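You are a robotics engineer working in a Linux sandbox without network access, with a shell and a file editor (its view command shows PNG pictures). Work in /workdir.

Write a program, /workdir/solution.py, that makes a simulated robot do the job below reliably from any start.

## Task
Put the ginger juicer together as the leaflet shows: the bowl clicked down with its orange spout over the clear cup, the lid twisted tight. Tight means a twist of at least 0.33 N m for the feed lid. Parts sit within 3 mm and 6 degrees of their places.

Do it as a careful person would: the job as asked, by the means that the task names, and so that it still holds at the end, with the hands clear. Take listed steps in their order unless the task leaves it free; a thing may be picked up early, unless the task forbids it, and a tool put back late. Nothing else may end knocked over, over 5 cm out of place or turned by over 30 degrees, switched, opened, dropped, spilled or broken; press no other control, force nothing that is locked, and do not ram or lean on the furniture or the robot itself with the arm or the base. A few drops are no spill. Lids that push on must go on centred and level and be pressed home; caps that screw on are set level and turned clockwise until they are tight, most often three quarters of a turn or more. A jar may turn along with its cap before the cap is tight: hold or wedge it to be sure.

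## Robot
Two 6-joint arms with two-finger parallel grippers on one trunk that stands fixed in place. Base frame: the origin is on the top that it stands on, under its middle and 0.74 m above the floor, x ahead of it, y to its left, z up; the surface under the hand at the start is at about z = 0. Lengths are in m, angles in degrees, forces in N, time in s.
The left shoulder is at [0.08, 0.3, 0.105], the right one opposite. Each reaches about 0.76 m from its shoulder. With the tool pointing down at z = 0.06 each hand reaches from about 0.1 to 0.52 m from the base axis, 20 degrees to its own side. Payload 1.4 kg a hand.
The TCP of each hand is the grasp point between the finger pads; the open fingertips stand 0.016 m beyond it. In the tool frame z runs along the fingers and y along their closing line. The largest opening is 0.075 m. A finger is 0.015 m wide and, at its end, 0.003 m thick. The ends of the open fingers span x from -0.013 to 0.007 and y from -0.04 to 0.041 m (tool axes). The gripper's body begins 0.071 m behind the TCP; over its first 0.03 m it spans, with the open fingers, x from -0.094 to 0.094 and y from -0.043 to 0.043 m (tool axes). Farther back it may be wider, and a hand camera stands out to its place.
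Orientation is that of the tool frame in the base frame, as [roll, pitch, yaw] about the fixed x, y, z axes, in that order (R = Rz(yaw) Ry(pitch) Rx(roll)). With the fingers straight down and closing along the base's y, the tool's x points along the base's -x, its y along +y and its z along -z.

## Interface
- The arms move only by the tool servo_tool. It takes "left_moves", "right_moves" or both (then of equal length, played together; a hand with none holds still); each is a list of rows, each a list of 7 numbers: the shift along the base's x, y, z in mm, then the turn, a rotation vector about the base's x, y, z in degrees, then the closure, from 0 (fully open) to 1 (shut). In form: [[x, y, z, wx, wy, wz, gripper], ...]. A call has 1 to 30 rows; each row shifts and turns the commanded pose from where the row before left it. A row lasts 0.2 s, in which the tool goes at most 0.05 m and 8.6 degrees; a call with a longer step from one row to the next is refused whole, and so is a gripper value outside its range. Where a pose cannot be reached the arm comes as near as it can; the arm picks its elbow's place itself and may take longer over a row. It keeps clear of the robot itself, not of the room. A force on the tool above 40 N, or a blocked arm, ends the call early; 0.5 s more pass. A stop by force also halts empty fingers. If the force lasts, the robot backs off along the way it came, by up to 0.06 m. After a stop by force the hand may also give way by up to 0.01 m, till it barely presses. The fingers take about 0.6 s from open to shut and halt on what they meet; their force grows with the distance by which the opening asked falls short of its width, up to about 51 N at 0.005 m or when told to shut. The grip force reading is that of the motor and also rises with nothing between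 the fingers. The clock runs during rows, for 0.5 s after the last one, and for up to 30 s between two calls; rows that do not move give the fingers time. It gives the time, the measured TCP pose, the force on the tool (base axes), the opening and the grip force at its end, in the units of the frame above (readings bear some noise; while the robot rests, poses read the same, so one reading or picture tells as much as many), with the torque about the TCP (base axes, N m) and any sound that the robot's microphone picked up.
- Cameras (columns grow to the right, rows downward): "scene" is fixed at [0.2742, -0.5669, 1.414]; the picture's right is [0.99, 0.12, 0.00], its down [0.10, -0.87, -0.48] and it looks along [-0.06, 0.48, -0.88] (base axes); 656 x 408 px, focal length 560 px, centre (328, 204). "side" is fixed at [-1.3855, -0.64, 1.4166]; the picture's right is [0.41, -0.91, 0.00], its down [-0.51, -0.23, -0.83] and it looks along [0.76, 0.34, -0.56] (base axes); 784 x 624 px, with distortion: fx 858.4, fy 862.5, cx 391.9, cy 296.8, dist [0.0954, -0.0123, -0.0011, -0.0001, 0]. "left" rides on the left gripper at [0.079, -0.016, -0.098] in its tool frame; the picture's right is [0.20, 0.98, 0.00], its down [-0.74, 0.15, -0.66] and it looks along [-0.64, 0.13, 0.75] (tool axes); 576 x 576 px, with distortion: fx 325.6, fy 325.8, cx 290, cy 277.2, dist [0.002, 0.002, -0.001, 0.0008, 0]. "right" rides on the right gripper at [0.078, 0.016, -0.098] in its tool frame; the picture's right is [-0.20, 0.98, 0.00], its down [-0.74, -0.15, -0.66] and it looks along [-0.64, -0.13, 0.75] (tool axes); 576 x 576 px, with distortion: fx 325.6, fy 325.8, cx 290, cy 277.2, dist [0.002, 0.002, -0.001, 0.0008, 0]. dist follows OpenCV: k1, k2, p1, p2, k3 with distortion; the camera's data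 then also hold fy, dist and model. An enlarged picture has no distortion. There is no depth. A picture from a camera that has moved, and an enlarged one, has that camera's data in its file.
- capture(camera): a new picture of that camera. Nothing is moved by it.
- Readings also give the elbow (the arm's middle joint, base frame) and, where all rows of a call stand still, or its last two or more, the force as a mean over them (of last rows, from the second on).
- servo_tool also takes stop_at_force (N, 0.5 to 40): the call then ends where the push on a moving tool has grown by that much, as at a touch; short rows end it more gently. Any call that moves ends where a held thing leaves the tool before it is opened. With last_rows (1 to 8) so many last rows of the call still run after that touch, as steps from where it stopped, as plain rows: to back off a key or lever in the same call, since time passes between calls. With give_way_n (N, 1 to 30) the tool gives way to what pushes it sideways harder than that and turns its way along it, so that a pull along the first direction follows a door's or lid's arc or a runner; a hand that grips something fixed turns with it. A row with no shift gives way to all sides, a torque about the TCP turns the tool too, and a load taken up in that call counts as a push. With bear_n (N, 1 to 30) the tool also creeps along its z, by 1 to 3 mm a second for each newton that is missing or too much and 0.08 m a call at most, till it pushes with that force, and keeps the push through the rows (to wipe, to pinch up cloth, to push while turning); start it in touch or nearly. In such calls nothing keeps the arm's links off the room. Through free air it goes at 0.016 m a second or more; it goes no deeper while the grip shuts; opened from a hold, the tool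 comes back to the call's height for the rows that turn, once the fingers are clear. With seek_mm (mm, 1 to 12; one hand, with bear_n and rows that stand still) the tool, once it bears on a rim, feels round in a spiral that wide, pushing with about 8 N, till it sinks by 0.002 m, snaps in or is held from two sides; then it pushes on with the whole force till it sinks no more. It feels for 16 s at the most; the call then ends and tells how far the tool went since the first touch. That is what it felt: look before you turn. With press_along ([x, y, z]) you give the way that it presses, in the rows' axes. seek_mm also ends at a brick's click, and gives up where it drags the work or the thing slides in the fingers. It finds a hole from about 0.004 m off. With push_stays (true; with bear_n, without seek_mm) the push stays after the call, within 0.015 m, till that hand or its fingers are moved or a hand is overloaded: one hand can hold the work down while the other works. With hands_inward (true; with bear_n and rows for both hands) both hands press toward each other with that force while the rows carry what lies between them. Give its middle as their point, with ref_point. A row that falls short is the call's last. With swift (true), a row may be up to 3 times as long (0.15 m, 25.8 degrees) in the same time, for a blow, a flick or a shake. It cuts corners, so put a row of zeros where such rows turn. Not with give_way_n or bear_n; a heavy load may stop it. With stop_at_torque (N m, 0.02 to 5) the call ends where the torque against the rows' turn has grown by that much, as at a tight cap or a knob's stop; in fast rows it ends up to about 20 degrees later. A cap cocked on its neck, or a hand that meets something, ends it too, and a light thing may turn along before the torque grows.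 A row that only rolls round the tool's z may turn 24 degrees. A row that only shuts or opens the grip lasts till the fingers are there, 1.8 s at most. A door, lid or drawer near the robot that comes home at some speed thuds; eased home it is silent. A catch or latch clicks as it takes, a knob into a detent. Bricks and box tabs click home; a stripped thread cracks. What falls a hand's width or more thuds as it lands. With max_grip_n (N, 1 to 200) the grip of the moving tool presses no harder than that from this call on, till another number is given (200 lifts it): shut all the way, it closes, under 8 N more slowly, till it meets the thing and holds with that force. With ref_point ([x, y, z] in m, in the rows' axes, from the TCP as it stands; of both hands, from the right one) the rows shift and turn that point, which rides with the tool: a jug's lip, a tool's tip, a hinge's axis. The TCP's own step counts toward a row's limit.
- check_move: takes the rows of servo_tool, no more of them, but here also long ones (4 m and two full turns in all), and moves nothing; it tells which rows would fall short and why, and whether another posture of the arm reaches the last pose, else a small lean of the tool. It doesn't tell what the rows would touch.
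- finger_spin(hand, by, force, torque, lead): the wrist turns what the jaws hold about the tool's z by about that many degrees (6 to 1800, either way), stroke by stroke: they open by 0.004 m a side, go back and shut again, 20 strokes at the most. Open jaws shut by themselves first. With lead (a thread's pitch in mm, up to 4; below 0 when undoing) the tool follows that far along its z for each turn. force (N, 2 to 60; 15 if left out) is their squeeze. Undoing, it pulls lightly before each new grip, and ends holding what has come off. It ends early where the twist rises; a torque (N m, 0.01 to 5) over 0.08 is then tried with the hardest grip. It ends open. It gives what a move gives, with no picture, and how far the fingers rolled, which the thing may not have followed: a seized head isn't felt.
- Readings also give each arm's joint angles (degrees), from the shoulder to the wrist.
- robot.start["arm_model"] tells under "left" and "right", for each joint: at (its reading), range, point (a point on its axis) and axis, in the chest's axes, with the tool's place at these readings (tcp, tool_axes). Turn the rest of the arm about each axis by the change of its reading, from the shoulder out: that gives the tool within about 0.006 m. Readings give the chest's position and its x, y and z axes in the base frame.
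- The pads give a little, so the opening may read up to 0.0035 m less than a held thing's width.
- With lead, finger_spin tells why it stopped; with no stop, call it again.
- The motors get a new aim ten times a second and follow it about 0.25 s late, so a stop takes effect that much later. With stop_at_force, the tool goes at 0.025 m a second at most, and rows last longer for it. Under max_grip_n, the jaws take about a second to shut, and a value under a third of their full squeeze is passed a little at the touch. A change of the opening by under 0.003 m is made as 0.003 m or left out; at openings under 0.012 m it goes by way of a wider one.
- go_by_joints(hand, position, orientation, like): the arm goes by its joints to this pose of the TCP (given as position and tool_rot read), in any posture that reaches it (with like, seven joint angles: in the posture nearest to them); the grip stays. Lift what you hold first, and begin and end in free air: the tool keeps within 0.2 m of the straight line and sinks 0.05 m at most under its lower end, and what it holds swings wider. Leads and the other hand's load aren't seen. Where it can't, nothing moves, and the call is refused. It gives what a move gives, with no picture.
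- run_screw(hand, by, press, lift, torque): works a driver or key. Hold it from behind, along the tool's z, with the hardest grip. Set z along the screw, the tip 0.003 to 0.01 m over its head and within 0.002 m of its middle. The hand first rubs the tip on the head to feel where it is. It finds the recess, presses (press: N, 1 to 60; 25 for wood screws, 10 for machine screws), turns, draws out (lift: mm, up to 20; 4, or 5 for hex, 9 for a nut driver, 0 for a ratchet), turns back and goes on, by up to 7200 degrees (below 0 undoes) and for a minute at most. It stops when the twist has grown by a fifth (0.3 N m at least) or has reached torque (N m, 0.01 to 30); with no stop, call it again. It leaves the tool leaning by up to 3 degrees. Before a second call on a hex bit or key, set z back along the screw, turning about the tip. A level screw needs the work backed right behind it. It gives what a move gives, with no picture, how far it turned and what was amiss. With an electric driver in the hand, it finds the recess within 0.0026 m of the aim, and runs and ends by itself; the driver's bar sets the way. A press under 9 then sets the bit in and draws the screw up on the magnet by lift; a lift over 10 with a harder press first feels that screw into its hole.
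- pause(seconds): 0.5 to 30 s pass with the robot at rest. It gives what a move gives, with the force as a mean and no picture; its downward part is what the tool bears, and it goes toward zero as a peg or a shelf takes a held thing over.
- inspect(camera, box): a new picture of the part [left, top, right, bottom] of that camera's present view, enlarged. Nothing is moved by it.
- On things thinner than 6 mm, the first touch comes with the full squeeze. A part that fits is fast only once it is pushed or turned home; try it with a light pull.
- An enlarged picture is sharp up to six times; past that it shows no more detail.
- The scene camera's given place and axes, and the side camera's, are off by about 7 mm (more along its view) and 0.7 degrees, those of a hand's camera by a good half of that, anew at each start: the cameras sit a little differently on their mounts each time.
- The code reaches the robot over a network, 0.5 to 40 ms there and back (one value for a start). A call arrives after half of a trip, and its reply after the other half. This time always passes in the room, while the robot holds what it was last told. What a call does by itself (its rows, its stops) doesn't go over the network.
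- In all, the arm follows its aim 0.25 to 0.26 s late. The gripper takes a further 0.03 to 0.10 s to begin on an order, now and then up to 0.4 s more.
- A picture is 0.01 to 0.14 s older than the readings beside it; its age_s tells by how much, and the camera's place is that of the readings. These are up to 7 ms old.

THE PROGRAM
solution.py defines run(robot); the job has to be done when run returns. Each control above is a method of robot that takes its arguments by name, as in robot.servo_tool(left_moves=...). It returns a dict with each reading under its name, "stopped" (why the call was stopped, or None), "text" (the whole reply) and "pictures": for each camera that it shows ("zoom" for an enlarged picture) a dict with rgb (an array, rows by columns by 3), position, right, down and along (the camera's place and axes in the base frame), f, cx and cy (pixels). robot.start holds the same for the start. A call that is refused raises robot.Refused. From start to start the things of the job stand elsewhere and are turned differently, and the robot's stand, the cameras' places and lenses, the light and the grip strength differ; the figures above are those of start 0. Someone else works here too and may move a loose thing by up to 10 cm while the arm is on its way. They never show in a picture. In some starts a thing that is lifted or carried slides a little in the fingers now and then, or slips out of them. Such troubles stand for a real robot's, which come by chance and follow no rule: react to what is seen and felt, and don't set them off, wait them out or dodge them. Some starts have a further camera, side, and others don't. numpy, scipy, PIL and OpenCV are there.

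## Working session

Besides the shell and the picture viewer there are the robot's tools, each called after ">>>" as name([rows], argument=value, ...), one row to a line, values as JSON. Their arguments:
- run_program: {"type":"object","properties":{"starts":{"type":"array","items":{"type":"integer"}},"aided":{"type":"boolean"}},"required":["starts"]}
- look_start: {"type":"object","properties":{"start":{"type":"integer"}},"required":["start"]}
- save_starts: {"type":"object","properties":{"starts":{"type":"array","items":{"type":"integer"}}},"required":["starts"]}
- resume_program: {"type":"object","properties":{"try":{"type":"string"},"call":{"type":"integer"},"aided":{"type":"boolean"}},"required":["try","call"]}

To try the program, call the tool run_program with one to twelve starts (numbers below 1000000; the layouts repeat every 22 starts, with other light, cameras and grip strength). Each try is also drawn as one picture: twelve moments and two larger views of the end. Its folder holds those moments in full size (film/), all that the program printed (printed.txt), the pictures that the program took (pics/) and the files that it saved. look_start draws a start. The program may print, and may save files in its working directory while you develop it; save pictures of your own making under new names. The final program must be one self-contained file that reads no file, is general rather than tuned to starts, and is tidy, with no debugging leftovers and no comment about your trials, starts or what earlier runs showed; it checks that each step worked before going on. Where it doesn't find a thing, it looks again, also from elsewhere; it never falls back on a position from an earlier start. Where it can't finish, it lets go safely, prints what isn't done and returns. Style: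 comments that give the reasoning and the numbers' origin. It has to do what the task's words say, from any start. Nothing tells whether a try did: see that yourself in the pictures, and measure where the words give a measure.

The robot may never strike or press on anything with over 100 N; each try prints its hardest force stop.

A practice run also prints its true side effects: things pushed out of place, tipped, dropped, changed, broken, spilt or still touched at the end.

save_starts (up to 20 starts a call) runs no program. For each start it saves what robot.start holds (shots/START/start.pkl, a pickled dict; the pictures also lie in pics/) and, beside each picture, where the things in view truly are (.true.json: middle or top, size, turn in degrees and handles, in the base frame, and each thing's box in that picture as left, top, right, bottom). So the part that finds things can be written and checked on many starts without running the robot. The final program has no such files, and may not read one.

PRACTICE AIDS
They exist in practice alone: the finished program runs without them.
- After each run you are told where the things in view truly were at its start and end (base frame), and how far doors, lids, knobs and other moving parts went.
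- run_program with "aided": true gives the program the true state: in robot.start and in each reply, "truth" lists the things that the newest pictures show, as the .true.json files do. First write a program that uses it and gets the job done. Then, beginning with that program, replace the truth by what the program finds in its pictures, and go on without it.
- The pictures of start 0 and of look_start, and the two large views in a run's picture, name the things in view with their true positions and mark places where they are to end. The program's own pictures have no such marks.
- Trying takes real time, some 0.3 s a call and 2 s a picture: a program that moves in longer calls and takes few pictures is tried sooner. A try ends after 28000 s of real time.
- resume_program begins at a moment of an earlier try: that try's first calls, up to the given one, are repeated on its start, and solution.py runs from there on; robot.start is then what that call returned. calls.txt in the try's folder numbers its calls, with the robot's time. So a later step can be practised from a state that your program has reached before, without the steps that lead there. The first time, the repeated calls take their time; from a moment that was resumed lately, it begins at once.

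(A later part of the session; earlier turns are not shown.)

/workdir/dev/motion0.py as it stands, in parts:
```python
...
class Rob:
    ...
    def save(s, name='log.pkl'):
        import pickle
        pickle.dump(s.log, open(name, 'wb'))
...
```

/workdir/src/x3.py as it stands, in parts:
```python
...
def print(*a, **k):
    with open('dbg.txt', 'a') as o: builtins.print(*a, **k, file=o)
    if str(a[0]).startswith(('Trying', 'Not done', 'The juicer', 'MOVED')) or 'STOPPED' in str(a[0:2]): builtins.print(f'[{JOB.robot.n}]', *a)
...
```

View /workdir/runs/056_start158/film.png

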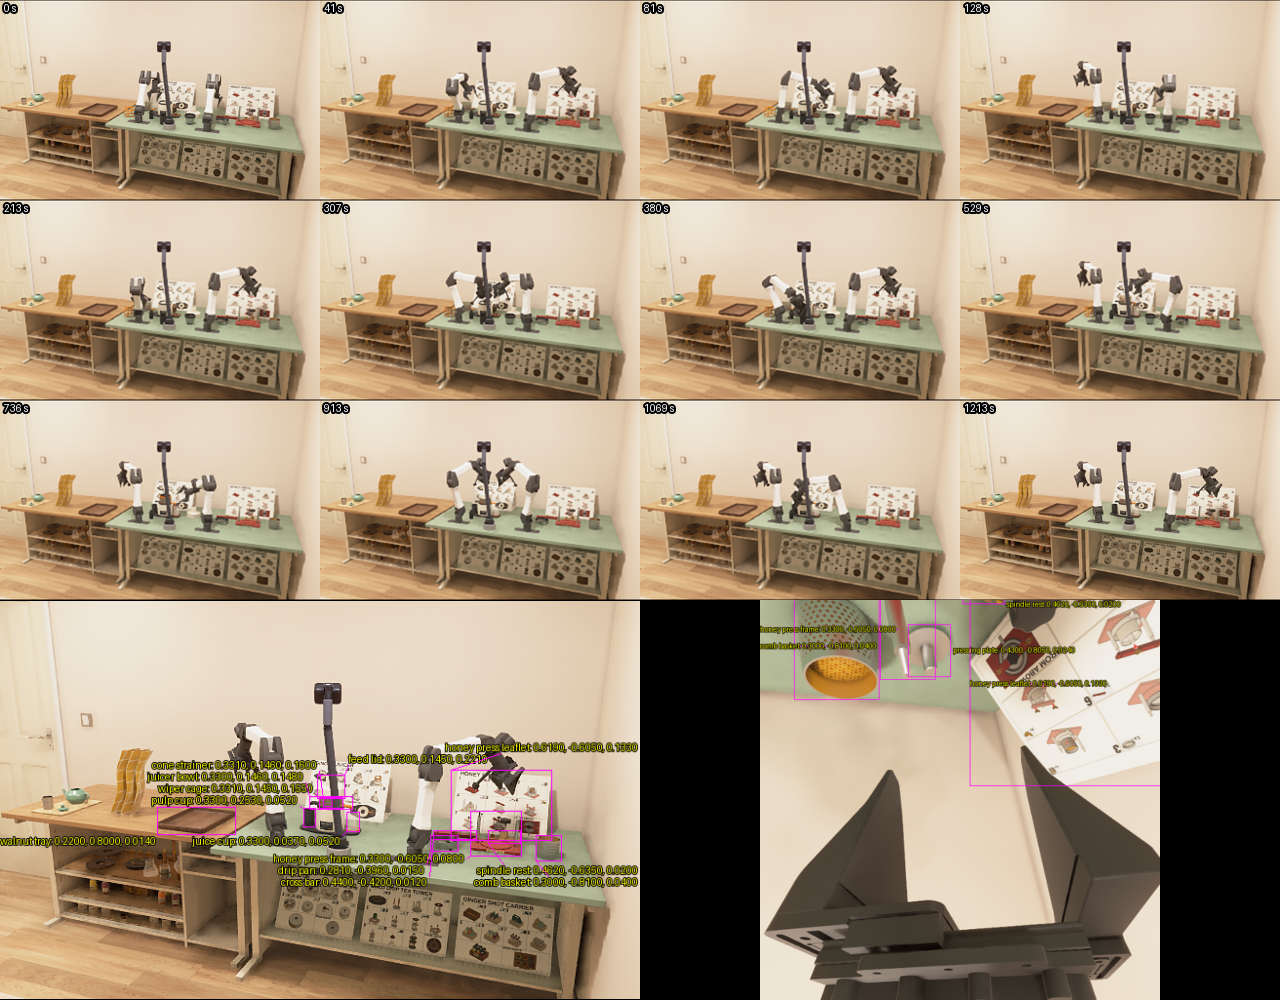

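>>> run_program(starts=[159,160,161,700093,800106,900119])

```text
start 159: the program ran to its end; ended at 1086 s after 512 calls; force stops 0; side effects: none; picture: runs/057_start159/film.png
truly, at the start (base frame, m): pulp cup middle [0.157, -0.205, 0.04], turned 40.0 degrees; juice cup middle [0.136, -0.051, 0.04], turned -126.0 degrees; wiper cage middle [0.126, 0.155, 0.035], turned 133.0 degrees; cone strainer middle [0.209, -0.314, 0.04], turned -83.0 degrees; juicer auger middle [0.463, -0.031, 0.041], turned 9.0 degrees; juicer pusher middle [0.127, 0.036, 0.042], turned -6.0 degrees; juicer bowl middle [0.388, 0.182, 0.033], turned -87.0 degrees; feed lid middle [0.409, -0.356, 0.05], turned 129.0 degrees; juicer base middle [0.33, -0.055, 0.076], turned -90.0 degrees; juicer leaflet middle [0.619, -0.055, 0.133], turned -90.0 degrees; drip pan middle [0.281, -0.596, 0.015], turned -65.0 degrees; cross bar middle [0.44, -0.62, 0.012], turned -87.0 degrees; walnut tray middle [0.22, 0.6, 0.014], turned -90.0 degrees
truly, at the end (base frame, m): pulp cup middle [0.33, 0.053, 0.052], turned 58.0 degrees; juice cup middle [0.33, -0.164, 0.052], turned -108.0 degrees; wiper cage middle [0.33, -0.056, 0.155], turned 58.0 degrees; cone strainer middle [0.331, -0.055, 0.16], turned -1.0 degrees; juicer pusher middle [0.33, -0.054, 0.258], turned 52.0 degrees; juicer bowl middle [0.33, -0.054, 0.148], turned -91.0 degrees; feed lid middle [0.33, -0.055, 0.221], turned 68.0 degrees; drip pan middle [0.281, -0.596, 0.015], turned -65.0 degrees; walnut tray middle [0.22, 0.6, 0.014], turned -90.0 degrees; cross bar middle [0.44, -0.62, 0.012], turned -87.0 degrees; honey press frame middle [0.33, -0.805, 0.08], turned -90.0 degrees; spindle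 rest middle [0.462, -0.835, 0.02], turned -90.0 degrees; honey press leaflet middle [0.619, -0.805, 0.133], turned -90.0 degrees
The juicer is put together.

start 160: the program ran to its end; ended at 1106 s after 516 calls; force stops 0; side effects: none; picture: runs/057_start160/film.png
truly, at the start (base frame, m): pulp cup middle [0.121, -0.072, 0.04], turned -20.0 degrees; juice cup middle [0.138, 0.191, 0.04], turned 160.0 degrees; wiper cage middle [0.223, 0.421, 0.035], turned 130.0 degrees; cone strainer middle [0.18, -0.184, 0.04], turned -171.0 degrees; juicer auger middle [0.463, 0.094, 0.041], turned -11.0 degrees; juicer pusher middle [0.164, 0.037, 0.042], turned 45.0 degrees; juicer bowl middle [0.406, 0.403, 0.033], turned -70.0 degrees; feed lid middle [0.431, -0.115, 0.05], turned 82.0 degrees; juicer base middle [0.33, 0.145, 0.076], turned -90.0 degrees; cross bar middle [0.44, -0.42, 0.012], turned -87.0 degrees; drip pan middle [0.281, -0.396, 0.015], turned -65.0 degrees; juicer leaflet middle [0.619, 0.145, 0.133], turned -90.0 degrees; honey press frame middle [0.33, -0.605, 0.08], turned -90.0 degrees; spindle rest middle [0.462, -0.635, 0.02], turned -90.0 degrees; honey press leaflet middle [0.619, -0.605, 0.133], turned -90.0 degrees
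truly, at the end (base frame, m): pulp cup middle [0.33, 0.252, 0.052], turned 10.0 degrees; juice cup middle [0.329, 0.036, 0.052], turned 150.0 degrees; wiper cage middle [0.331, 0.146, 0.155], turned 30.0 degrees; cone strainer middle [0.331, 0.145, 0.16], turned -127.0 degrees; juicer pusher middle [0.329, 0.144, 0.258], turned 115.0 degrees; juicer bowl middle [0.33, 0.146, 0.148], turned -91.0 degrees; feed lid middle [0.33, 0.145, 0.221], turned -26.0 degrees; honey press frame middle [0.33, -0.605, 0.08], turned -90.0 degrees; spindle rest middle [0.462, -0.635, 0.02], turned -90.0 degrees; comb basket middle [0.3, -0.81, 0.04], turned -90.0 degrees; drip pan middle [0.281, -0.396, 0.015], turned -65.0 degrees; walnut tray middle [0.22, 0.8, 0.014], turned -90.0 degrees; cross bar middle [0.44, -0.42, 0.012], turned -87.0 degrees; pressing plate middle [0.43, -0.805, 0.024], turned -90.0 degrees; honey press leaflet middle [0.619, -0.605, 0.133], turned -90.0 degrees
The juicer is put together.

start 161: the program ran to its end; ended at 1442 s after 613 calls; force stops 0; side effects: none; picture: runs/057_start161/film.png
truly, at the start (base frame, m): pulp cup middle [0.187, -0.156, 0.04], turned -173.0 degrees; juice cup middle [0.221, 0.256, 0.04], turned 29.0 degrees; wiper cage middle [0.128, 0.095, 0.035], turned -100.0 degrees; cone strainer middle [0.081, -0.146, 0.04], turned -108.0 degrees; juicer auger middle [0.463, -0.03, 0.041], turned 84.0 degrees; juicer pusher middle [0.47, 0.142, 0.042], turned -133.0 degrees; juicer bowl middle [0.408, 0.322, 0.033], turned 99.0 degrees; feed lid middle [0.407, -0.287, 0.05], turned 155.0 degrees; drip pan middle [0.281, -0.496, 0.015], turned -65.0 degrees; cross bar middle [0.44, -0.52, 0.012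], turned -87.0 degrees; juicer base middle [0.33, 0.045, 0.076], turned -90.0 degrees; juicer leaflet middle [0.619, 0.045, 0.133], turned -90.0 degrees; honey press frame middle [0.33, -0.705, 0.08], turned -90.0 degrees
truly, at the end (base frame, m): pulp cup middle [0.332, 0.153, 0.052], turned -135.0 degrees; juice cup middle [0.33, -0.063, 0.052], turned 7.0 degrees; wiper cage middle [0.33, 0.044, 0.155], turned -142.0 degrees; cone strainer middle [0.33, 0.046, 0.16], turned -25.0 degrees; juicer auger middle [0.421, -0.019, 0.037], turned 83.0 degrees; juicer pusher middle [0.47, 0.142, 0.042], turned -133.0 degrees; juicer bowl middle [0.33, 0.046, 0.148], turned -90.0 degrees; feed lid middle [0.407, -0.287, 0.05], turned 155.0 degrees; honey press frame middle [0.33, -0.705, 0.08], turned -90.0 degrees; drip pan middle [0.281, -0.496, 0.015], turned -65.0 degrees; cross bar middle [0.44, -0.52, 0.012], turned -87.0 degrees; walnut tray middle [0.22, 0.7, 0.014], turned -90.0 degrees; spindle rest middle [0.462, -0.735, 0.02], turned -90.0 degrees; honey press leaflet middle [0.619, -0.705, 0.133], turned -90.0 degrees; comb basket middle [0.3, -0.91, 0.04], turned -90.0 degrees; pressing plate middle [0.43, -0.905, 0.024], turned -90.0 degrees
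Trying to set the bowl in its place: the bowl is no longer where it was.
Trying to set the auger in its place: the right arm was stopped: stopped in row 9 (right hand): the held thing left the tool; the commanded pose is now the measured one.
Trying to set the auger in its place: no grip is free for the auger.
Trying to set the auger in its place: no grip is free for the auger.
Trying to set the auger in its place: no grip is free for the auger.
Trying to set the auger in its place: no grip is free for the auger.
Trying to set the auger in its place: no grip is free for the auger.
Trying to set the auger in its place: no grip is free for the auger.
Trying to set the auger in its place: no grip is free for the auger.
Trying to set the auger in its place: no grip is free for the auger.
Not done: set the auger in its place; set the lid in its place; twist the lid tight; set the pusher in its place.

start 700093: the program ran to its end; ended at 1186 s after 543 calls; force stops 0; side effects: none; picture: runs/057_start700093/film.png
truly, at the start (base frame, m): pulp cup middle [0.251, -0.056, 0.04], turned 169.0 degrees; juice cup middle [0.182, 0.133, 0.04], turned -101.0 degrees; wiper cage middle [0.248, 0.421, 0.035], turned 75.0 degrees; cone strainer middle [0.171, -0.17, 0.04], turned -75.0 degrees; juicer auger middle [0.465, 0.084, 0.041], turned 178.0 degrees; juicer pusher middle [0.138, -0.051, 0.042], turned 81.0 degrees; juicer bowl middle [0.424, 0.385, 0.033], turned -80.0 degrees; feed lid middle [0.402, -0.11, 0.05], turned 129.0 degrees; juicer base middle [0.33, 0.145, 0.076], turned -90.0 degrees; cross bar middle [0.44, -0.42, 0.012], turned -87.0 degrees; drip pan middle [0.281, -0.396, 0.015], turned -65.0 degrees; juicer leaflet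 middle [0.619, 0.145, 0.133], turned -90.0 degrees; honey press frame middle [0.33, -0.605, 0.08], turned -90.0 degrees; spindle rest middle [0.462, -0.635, 0.02], turned -90.0 degrees; honey press leaflet middle [0.619, -0.605, 0.133], turned -90.0 degrees
truly, at the end (base frame, m): pulp cup middle [0.329, 0.252, 0.052], turned 149.0 degrees; juice cup middle [0.33, 0.038, 0.052], turned -55.0 degrees; wiper cage middle [0.331, 0.144, 0.155], turned -18.0 degrees; cone strainer middle [0.33, 0.144, 0.16], turned -74.0 degrees; juicer auger middle [0.33, 0.145, 0.165], turned -149.0 degrees; juicer pusher middle [0.33, 0.145, 0.258], turned 132.0 degrees; juicer bowl middle [0.33, 0.146, 0.148], turned -91.0 degrees; feed lid middle [0.33, 0.145, 0.221], turned 30.0 degrees; honey press frame middle [0.33, -0.605, 0.08], turned -90.0 degrees; spindle rest middle [0.462, -0.635, 0.02], turned -90.0 degrees; comb basket middle [0.3, -0.81, 0.04], turned -90.0 degrees; walnut tray middle [0.22, 0.8, 0.014], turned -90.0 degrees; drip pan middle [0.281, -0.396, 0.015], turned -65.0 degrees; cross bar middle [0.44, -0.42, 0.012], turned -87.0 degrees; pressing plate middle [0.43, -0.805, 0.024], turned -90.0 degrees; honey press leaflet middle [0.619, -0.605, 0.133], turned -90.0 degrees
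Trying to set the juice cup in its place: the juice cup is no longer where it was.
The juicer is put together.

start 800106: the program ran to its end; ended at 1154 s after 557 calls; force stops 0; side effects: none; picture: runs/057_start800106/film.png
truly, at the start (base frame, m): pulp cup middle [0.36, -0.17, 0.04], turned -89.0 degrees; juice cup middle [0.175, 0.116, 0.04], turned -105.0 degrees; wiper cage middle [0.281, 0.304, 0.035], turned -84.0 degrees; cone strainer middle [0.27, -0.205, 0.04], turned -90.0 degrees; juicer auger middle [0.464, -0.091, 0.041], turned -77.0 degrees; juicer pusher middle [0.113, -0.114, 0.042], turned 124.0 degrees; juicer bowl middle [0.441, 0.297, 0.033], turned -90.0 degrees; feed lid middle [0.457, -0.291, 0.05], turned -102.0 degrees; drip pan middle [0.281, -0.496, 0.015], turned -65.0 degrees; cross bar middle [0.44, -0.52, 0.012], turned -87.0 degrees; juicer base middle [0.33, 0.045, 0.076], turned -90.0 degrees; juicer leaflet middle [0.619, 0.045, 0.133], turned -90.0 degrees; honey press frame middle [0.33, -0.705, 0.08], turned -90.0 degrees
truly, at the end (base frame, m): pulp cup middle [0.33, 0.154, 0.052], turned -20.0 degrees; juice cup middle [0.329, -0.062, 0.052], turned -96.0 degrees; wiper cage middle [0.329, 0.045, 0.155], turned -159.0 degrees; cone strainer middle [0.329, 0.045, 0.16], turned -101.0 degrees; juicer auger middle [0.33, 0.045, 0.165], turned -92.0 degrees; juicer pusher middle [0.331, 0.045, 0.258], turned 164.0 degrees; juicer bowl middle [0.33, 0.046, 0.148], turned -91.0 degrees; feed lid middle [0.33, 0.045, 0.221], turned -143.0 degrees; honey press frame middle [0.33, -0.705, 0.08], turned -90.0 degrees; drip pan middle [0.281, -0.496, 0.015], turned -65.0 degrees; cross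 bar middle [0.44, -0.52, 0.012], turned -87.0 degrees; walnut tray middle [0.22, 0.7, 0.014], turned -90.0 degrees; spindle rest middle [0.462, -0.735, 0.02], turned -90.0 degrees; honey press leaflet middle [0.619, -0.705, 0.133], turned -90.0 degrees; comb basket middle [0.3, -0.91, 0.04], turned -90.0 degrees; pressing plate middle [0.43, -0.905, 0.024], turned -90.0 degrees
The juicer is put together.

start 900119: the program ran to its end; ended at 1088 s after 508 calls; force stops 0; side effects: none; picture: runs/057_start900119/film.png
truly, at the start (base frame, m): pulp cup middle [0.103, -0.096, 0.04], turned -75.0 degrees; juice cup middle [0.172, 0.17, 0.04], turned -84.0 degrees; wiper cage middle [0.247, 0.31, 0.035], turned 58.0 degrees; cone strainer middle [0.188, -0.263, 0.04], turned 112.0 degrees; juicer auger middle [0.468, -0.002, 0.041], turned -92.0 degrees; juicer pusher middle [0.206, -0.067, 0.042], turned -99.0 degrees; juicer bowl middle [0.422, 0.267, 0.033], turned -87.0 degrees; feed lid middle [0.382, -0.322, 0.05], turned -171.0 degrees; drip pan middle [0.281, -0.496, 0.015], turned -65.0 degrees; cross bar middle [0.44, -0.52, 0.012], turned -87.0 degrees; juicer base middle [0.33, 0.045, 0.076], turned -90.0 degrees; juicer leaflet middle [0.619, 0.045, 0.133], turned -90.0 degrees; honey press frame middle [0.33, -0.705, 0.08], turned -90.0 degrees
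truly, at the end (base frame, m): pulp cup middle [0.329, 0.153, 0.052], turned -34.0 degrees; juice cup middle [0.33, -0.063, 0.052], turned -123.0 degrees; wiper cage middle [0.33, 0.045, 0.155], turned 39.0 degrees; cone strainer middle [0.33, 0.044, 0.16], turned 132.0 degrees; juicer auger middle [0.33, 0.045, 0.165], turned -92.0 degrees; juicer pusher middle [0.33, 0.045, 0.258], turned -99.0 degrees; juicer bowl middle [0.33, 0.046, 0.148], turned -90.0 degrees; feed lid middle [0.33, 0.045, 0.221], turned 149.0 degrees; honey press frame middle [0.33, -0.705, 0.08], turned -90.0 degrees; drip pan middle [0.281, -0.496, 0.015], turned -65.0 degrees; walnut tray middle [0.22, 0.7, 0.014], turned -90.0 degrees; cross bar middle [0.44, -0.52, 0.012], turned -87.0 degrees; spindle rest middle [0.462, -0.735, 0.02], turned -90.0 degrees; honey press leaflet middle [0.619, -0.705, 0.133], turned -90.0 degrees; comb basket middle [0.3, -0.91, 0.04], turned -90.0 degrees; pressing plate middle [0.43, -0.905, 0.024], turned -90.0 degrees
The juicer is put together.
```

```bash
cd /workdir; tail -75 runs/057_start161/calls.txt | cut -c1-170; ls runs/057_start161/pics | tail -50
```

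```text
539 1228.4 s servo_tool
540 1230.1 s servo_tool
541 1237.1 s servo_tool
542 1238.8 s servo_tool
543 1240.6 s servo_tool
544 1240.6 s capture
545 1243.8 s servo_tool
546 1245.5 s servo_tool
547 1245.6 s capture
548 1250.1 s servo_tool
549 1251.9 s servo_tool
550 1251.9 s capture
551 1258.6 s servo_tool
552 1262.6 s servo_tool
553 1264.3 s servo_tool
554 1264.4 s capture
555 1291.5 s servo_tool
556 1293.6 s servo_tool
557 1295.3 s servo_tool
558 1300.6 s servo_tool
559 1302.3 s servo_tool
560 1302.3 s capture
561 1306.2 s servo_tool
562 1307.9 s servo_tool
563 1308.0 s capture
564 1311.8 s servo_tool
565 1313.5 s servo_tool
566 1313.6 s capture
567 1323.4 s servo_tool
568 1324.9 s servo_tool
569 1326.7 s servo_tool
570 1331.6 s servo_tool
571 1333.4 s servo_tool
572 1333.4 s capture
573 1335.5 s servo_tool
574 1337.3 s servo_tool
575 1337.3 s capture
576 1340.5 s servo_tool
577 1342.2 s servo_tool
578 1342.2 s capture
579 1349.8 s servo_tool
580 1351.6 s servo_tool
581 1356.7 s servo_tool
582 1358.5 s servo_tool
583 1358.5 s capture
584 1364.2 s servo_tool
585 1365.9 s servo_tool
586 1365.9 s capture
587 1369.8 s servo_tool
588 1371.5 s servo_tool
589 1371.5 s capture
590 1374.9 s servo_tool
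591 1376.6 s servo_tool
592 1376.6 s capture
593 1389.3 s servo_tool
594 1391.4 s servo_tool
595 1393.2 s servo_tool
596 1403.5 s servo_tool
597 1405.3 s servo_tool
598 1405.3 s capture
599 1407.9 s servo_tool
600 1409.6 s servo_tool
601 1409.7 s capture
602 1411.6 s servo_tool
603 1413.3 s servo_tool
604 1413.4 s capture
605 1421.1 s servo_tool
606 1422.8 s servo_tool
607 1425.1 s servo_tool
608 1431.5 s servo_tool
609 1433.3 s servo_tool
610 1434.3 s pause
611 1434.3 s capture
612 1440.2 s servo_tool
613 1441.9 s servo_tool
570_right.json
570_right.png
573_right.json
573_right.png
577_right.json
577_right.png
582_left.json
582_left.png
585_left.json
585_left.png
588_left.json
588_left.png
591_left.json
591_left.png
597_right.json
597_right.png
600_right.json
600_right.png
604_right.json
604_right.png
608_right.json
608_right.png
614_right.json
614_right.png
617_right.json
617_right.png
620_right.json
620_right.png
627_right.json
627_right.png
630_right.json
630_right.png
633_right.json
633_right.png
638_left.json
638_left.png
641_left.json
641_left.png
644_left.json
644_left.png
647_left.json
647_left.png
654_right.json
654_right.png
657_right.json
657_right.png
660_right.json
660_right.png
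667_right.json
667_right.png
```

View /workdir/runs/057_start161/film.png

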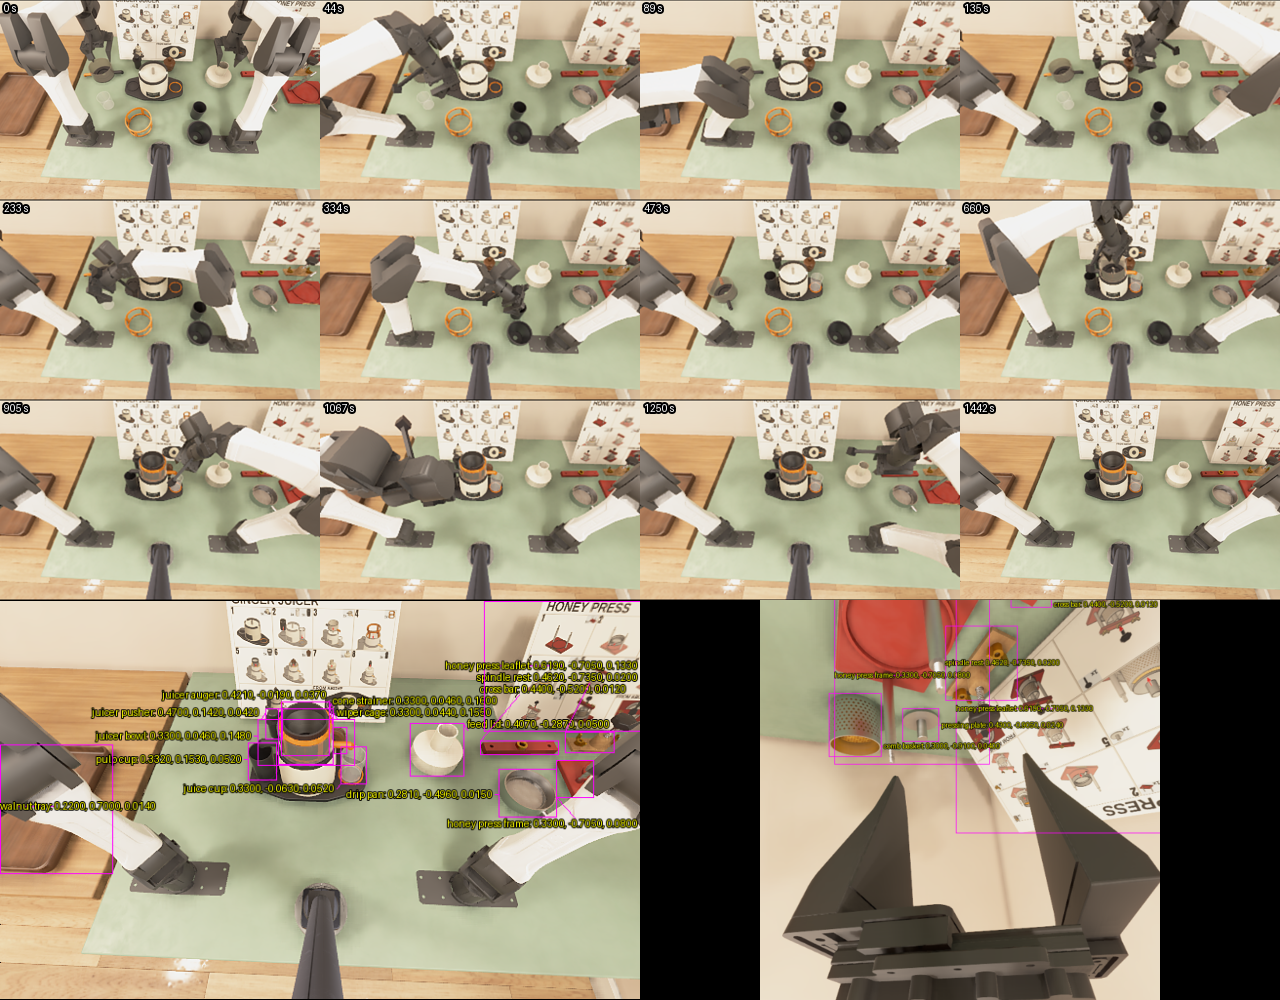

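```bash
cd /workdir/src; cat p6_plan.py
```

```text
# ---------------------------------------------------------------------------------------------
# Choosing an arm and a grip
# ---------------------------------------------------------------------------------------------

TURNS = np.arange(0, 360, 10) * DEG
FINGERTIP = np.array([FINGER[0, 2], 0, FINGER[0, 0]])  # the corner that is lowest in a tilted grip


def grips_for(part):
    """The part's frame in the tool's, for each tilt and side (rows) and each way round (columns).

    The wrist cannot point the fingers straight down above z = 0.15, so nearly all grips are
    tilted. From one column to the next the hand goes clockwise round the part.
    """
    tilt, side = grid(np.arange(0, part.tilt + 1, 5), (-1, 1) if part.wall else (0,)).T
    R = tool_axes(0, tilt * DEG)
    # The pads have to span the part's widest place: in a steep grip, the fingertip's corner goes 8 mm beyond it.
    corner = np.c_[np.interp(tilt, (70, 90), (-2, 8)), side * part.wall, np.full(len(tilt), part.tips)] * MM
    grips = turned(inverse(frame(R, corner - R @ FINGERTIP))[:, None], TURNS)
    return grips @ upside_down(part.name) if part.by_foot else grips


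def apart_from(name, poses):
    return {other: T for other, T in poses.items() if other != name}


def headroom(part, pose, poses):
    """How far the hand has to rise from this pose, with the part or without, to be clear of all under it."""
    under = [T[2, 3] + height_of(name) for name, T in on_axis(pose, apart_from(part.name, poses)).items()]
    loaded = max([DECK, *under]) - lowest(part.name, pose) + SLIDE_MARGIN
    return max(loaded, height_of(part.name) - part.tips * MM) + TRAVEL_MARGIN + 3 * MM


def short_of(part, pose):
    """The pose, shifted so that fingers placed for it are 12 mm short of the part.

    They come along its axis, or from above where they are to span a part that lies on its side.
    """
    if tipped(pose) and not part.wall:
        return raised(pose, BULK[part.name][:, 3].max() + 20 * MM)
    return pose @ frame(p=(height_of(part.name) - (part.tips - 12) * MM) * UP)


def rate_grips(arm, other, part, pose, grips, poses):
    """From 0 to 1: how freely the arm can come to the part at this pose and lift it. Below 0 it cannot."""
    poses = {**poses, part.name: pose}
    stages = np.vstack([[short_of(part, pose)], raised(pose, np.array([0, 0.4, 1]) * headroom(part, pose, poses))])
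    postures = arm.posture(stages @ inverse(grips).reshape(-1, 1, 4, 4))
    merit = np.interp(joint_room(postures) / DEG, (-2, 0, 4, 22), (-1, 0, 0.1, 1))
    # On the table the first part of the way up will do at a pinch; from there a free way is sought.
    least = np.array([-1, -1, -1, 0.2 if lowest(part.name, pose) < 5 * MM else -1])
    hand = hand_balls(arm.side, part.opening * MM)
    # By their design the fingertips fit between the part and what it sits in.
    apart = {thing: T for thing, T in poses.items() if thing not in on_axis(pose, poses)}
    for things, balls in ((apart, hand), (poses, hand[hand[:, 2] < -20 * MM])):
        good = np.flatnonzero(np.maximum(merit, least).min(1) > 0)
        gaps = Room(arm, other, things).clearance(postures[good].reshape(-1, 6), balls).reshape(-1, len(stages))
        merit[good] = np.minimum(merit[good], (gaps - 5 * MM) / (15 * MM))
    return np.maximum(merit, least).min(1).reshape(grips.shape[:-2])


def rate_both(arms, part, pose, poses):
    """The merits of all grips at a pose: by arm, row and column."""
    return np.array([rate_grips(arm, other, part, pose, grips_for(part), poses) for arm, other in (arms, arms[::-1])])


def rate_taking(arms, part, poses, failed):
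    """The merits of all grips where the part is now. Those much like one that has failed count for little."""
    merit = rate_both(arms, part, poses[part.name], poses)
    tools = poses[part.name] @ inverse(grips_for(part)).reshape(-1, 4, 4)
    for arm, tool in failed:
        way = untwist(inverse(tool) @ tools)
        alike = (length(way[:, :3]) < 30 * MM) & (length(way[:, 3:]) < 25 * DEG)
        merit[arms.index(arm), alike.reshape(merit.shape[1:])] *= 0.2
    return merit


def within(merit, columns):
    """The least merit over that many columns to either side."""
    return np.min([np.roll(merit, k, -1) for k in range(-columns, columns + 1)], axis=0)


def carrying(part, taking, setting):
    """The merits of the grips for a carry, from those at its two ends."""
    if part.name != "bowl":  # all the others may end any way round
        setting = setting.max(-1, keepdims=True)
    # Of equally free grips the one is best that is least tilted and has the most to spare at both ends.
    merit = np.minimum(taking, setting)
    return merit + (merit > 0) * merit * (0.2 * (taking + setting) + 0.3 * np.cos(np.pi - lean(grips_for(part))))


def best_grip(arms, part, merit):
    k, row, column = np.unravel_index(merit.argmax(), merit.shape)
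    return arms[k], grips_for(part)[row, column]


def free_places(name, poses, attitudes=UPRIGHT):
    """Poses on the table near the juicer where a part could rest with room for the fingers, the roomiest first."""
    places = grid(np.arange(0.12, 0.46, 0.02), poses["base"][1, 3] + np.arange(-0.34, 0.35, 0.02), [0])
    gaps = room_for(name, places, apart_from(name, poses))
    kept = []
    while not kept or gaps.max() > (50 if name == "bowl" else 20) * MM:  # the bowl's spouts stand out by 42 mm
        kept.append(places[gaps.argmax()])
        gaps[length(places - kept[-1]) < 0.06] = 0
    return (frame(p=kept)[:, None] @ attitudes).reshape(-1, 4, 4)


def plan(arms, part, poses, failed):
    """How to get a part to its place: the way to hold it, the arm, the grip and the stopover (or None).

    Where no grip serves both ends, the part is set down on the way and taken anew. One that has
    tipped over may first have to be laid on its side so that it points a better way.
    """
    name, attitudes = part.name, UPRIGHT
    if tipped(poses[name]):
        part = TIPPED[name]
        if name != "bowl":  # its spouts keep it from lying in a known way
            attitudes = np.vstack([UPRIGHT, on_its_side(name)[::2]])
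    hold, taking = part, rate_taking(arms, part, poses, failed)
    setting = within(rate_both(arms, part, place_of(name, poses["base"]), poses), part.swing)
    best, stopover = carrying(part, taking, setting), None
    if taking.max() <= 0 and tipped(poses[name]) and name in BY_THE_FOOT:
        hold = BY_THE_FOOT[name]
        taking = rate_taking(arms, hold, poses, failed)
    needed = np.interp(best.max(), (0, 0.1, 0.3), (0, 0.3, 0.5))  # a stopover has to be worth its while
    for place in free_places(name, poses, attitudes) if taking.max() > 0 and best.max() < 0.3 else ():
        leaving = rate_both(arms, hold, place, poses)
        retaking = leaving if hold is part else rate_both(arms, part, place, poses)
        for k in range(len(TURNS) if name == "bowl" else 1):
            first = carrying(hold, taking, np.roll(leaving, k, -1))
            merit = min(first.max(), carrying(part, np.roll(retaking, k, -1), setting).max())
            if merit > needed:
                best, stopover, needed = first, turned(place, TURNS[k]), merit
        if needed > (0.8 if attitudes is UPRIGHT else 0.3):
            break
    if best.max() <= 0:
        raise NoWay(f"no grip is free for the {name}")
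    return hold, *best_grip(arms, hold, best), stopover
```

```bash
cd /workdir; grep -n -i -v "servo_tool$\|capture$\|pause$\|inspect$" runs/057_start161/calls.txt | head; ls runs/057_start161/pics/*.png | awk -F/ '{print $NF}' | tr '\n' ' ' | cut -c1-2500; python3 - <<'E'
from PIL import Image, ImageDraw
import glob,os
fs=sorted(glob.glob('runs/057_start161/pics/*.png'))
fs=[f for f in fs if 440<int(os.path.basename(f)[:3])<580]
print(len(fs))
W=256
sheet=Image.new('RGB',(W*7,W*((len(fs)+6)//7)))
for i,f in enumerate(fs):
    im=Image.open(f).convert('RGB').resize((W,W)); ImageDraw.Draw(im).text((4,4),os.path.basename(f),fill=(255,0,0)); sheet.paste(im,(i%7*W,i//7*W))
sheet.save('/tmp/s161.png')
E
```

```text
2:2 1.8 s go_by_joints
5:5 7.6 s go_by_joints
397:397 879.7 s go_by_joints
000_left.png 000_right.png 000_scene.png 000_side.png 014_left.png 018_left.png 022_left.png 028_left.png 031_left.png 035_left.png 039_left.png 043_left.png 047_left.png 051_left.png 058_right.png 062_right.png 066_right.png 070_right.png 074_right.png 078_right.png 081_right.png 085_right.png 088_right.png 093_right.png 103_right.png 110_right.png 117_right.png 124_right.png 128_right.png 129_zoom.png 134_right.png 135_zoom.png 142_right.png 143_zoom.png 153_left.png 159_left.png 165_left.png 173_left.png 177_left.png 178_zoom.png 182_left.png 183_zoom.png 189_left.png 190_zoom.png 197_left.png 198_zoom.png 208_left.png 215_left.png 220_left.png 225_left.png 238_left.png 244_left.png 253_left.png 258_left.png 261_left.png 265_left.png 271_left.png 278_left.png 283_left.png 291_left.png 294_left.png 295_zoom.png 299_left.png 300_zoom.png 305_left.png 306_zoom.png 313_left.png 314_zoom.png 336_right.png 342_right.png 348_right.png 355_right.png 358_right.png 359_zoom.png 363_right.png 364_zoom.png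 372_right.png 373_zoom.png 382_left.png 389_left.png 395_left.png 402_left.png 407_left.png 408_zoom.png 412_left.png 413_zoom.png 418_left.png 419_zoom.png 424_left.png 425_zoom.png 434_right.png 440_right.png 452_right.png 455_right.png 459_right.png 464_left.png 467_left.png 470_left.png 473_left.png 479_right.png 482_right.png 485_right.png 490_left.png 493_left.png 496_left.png 499_left.png 506_right.png 509_right.png 512_right.png 517_left.png 520_left.png 523_left.png 527_left.png 533_right.png 536_right.png 539_right.png 544_right.png 547_right.png 551_right.png 556_left.png 559_left.png 562_left.png 565_left.png 570_right.png 573_right.png 577_right.png 582_left.png 585_left.png 588_left.png 591_left.png 597_right.png 600_right.png 604_right.png 608_right.png 614_right.png 617_right.png 620_right.png 627_right.png 630_right.png 633_right.png 638_left.png 641_left.png 644_left.png 647_left.png 654_right.png 657_right.png 660_right.png 667_right.png 
34
```

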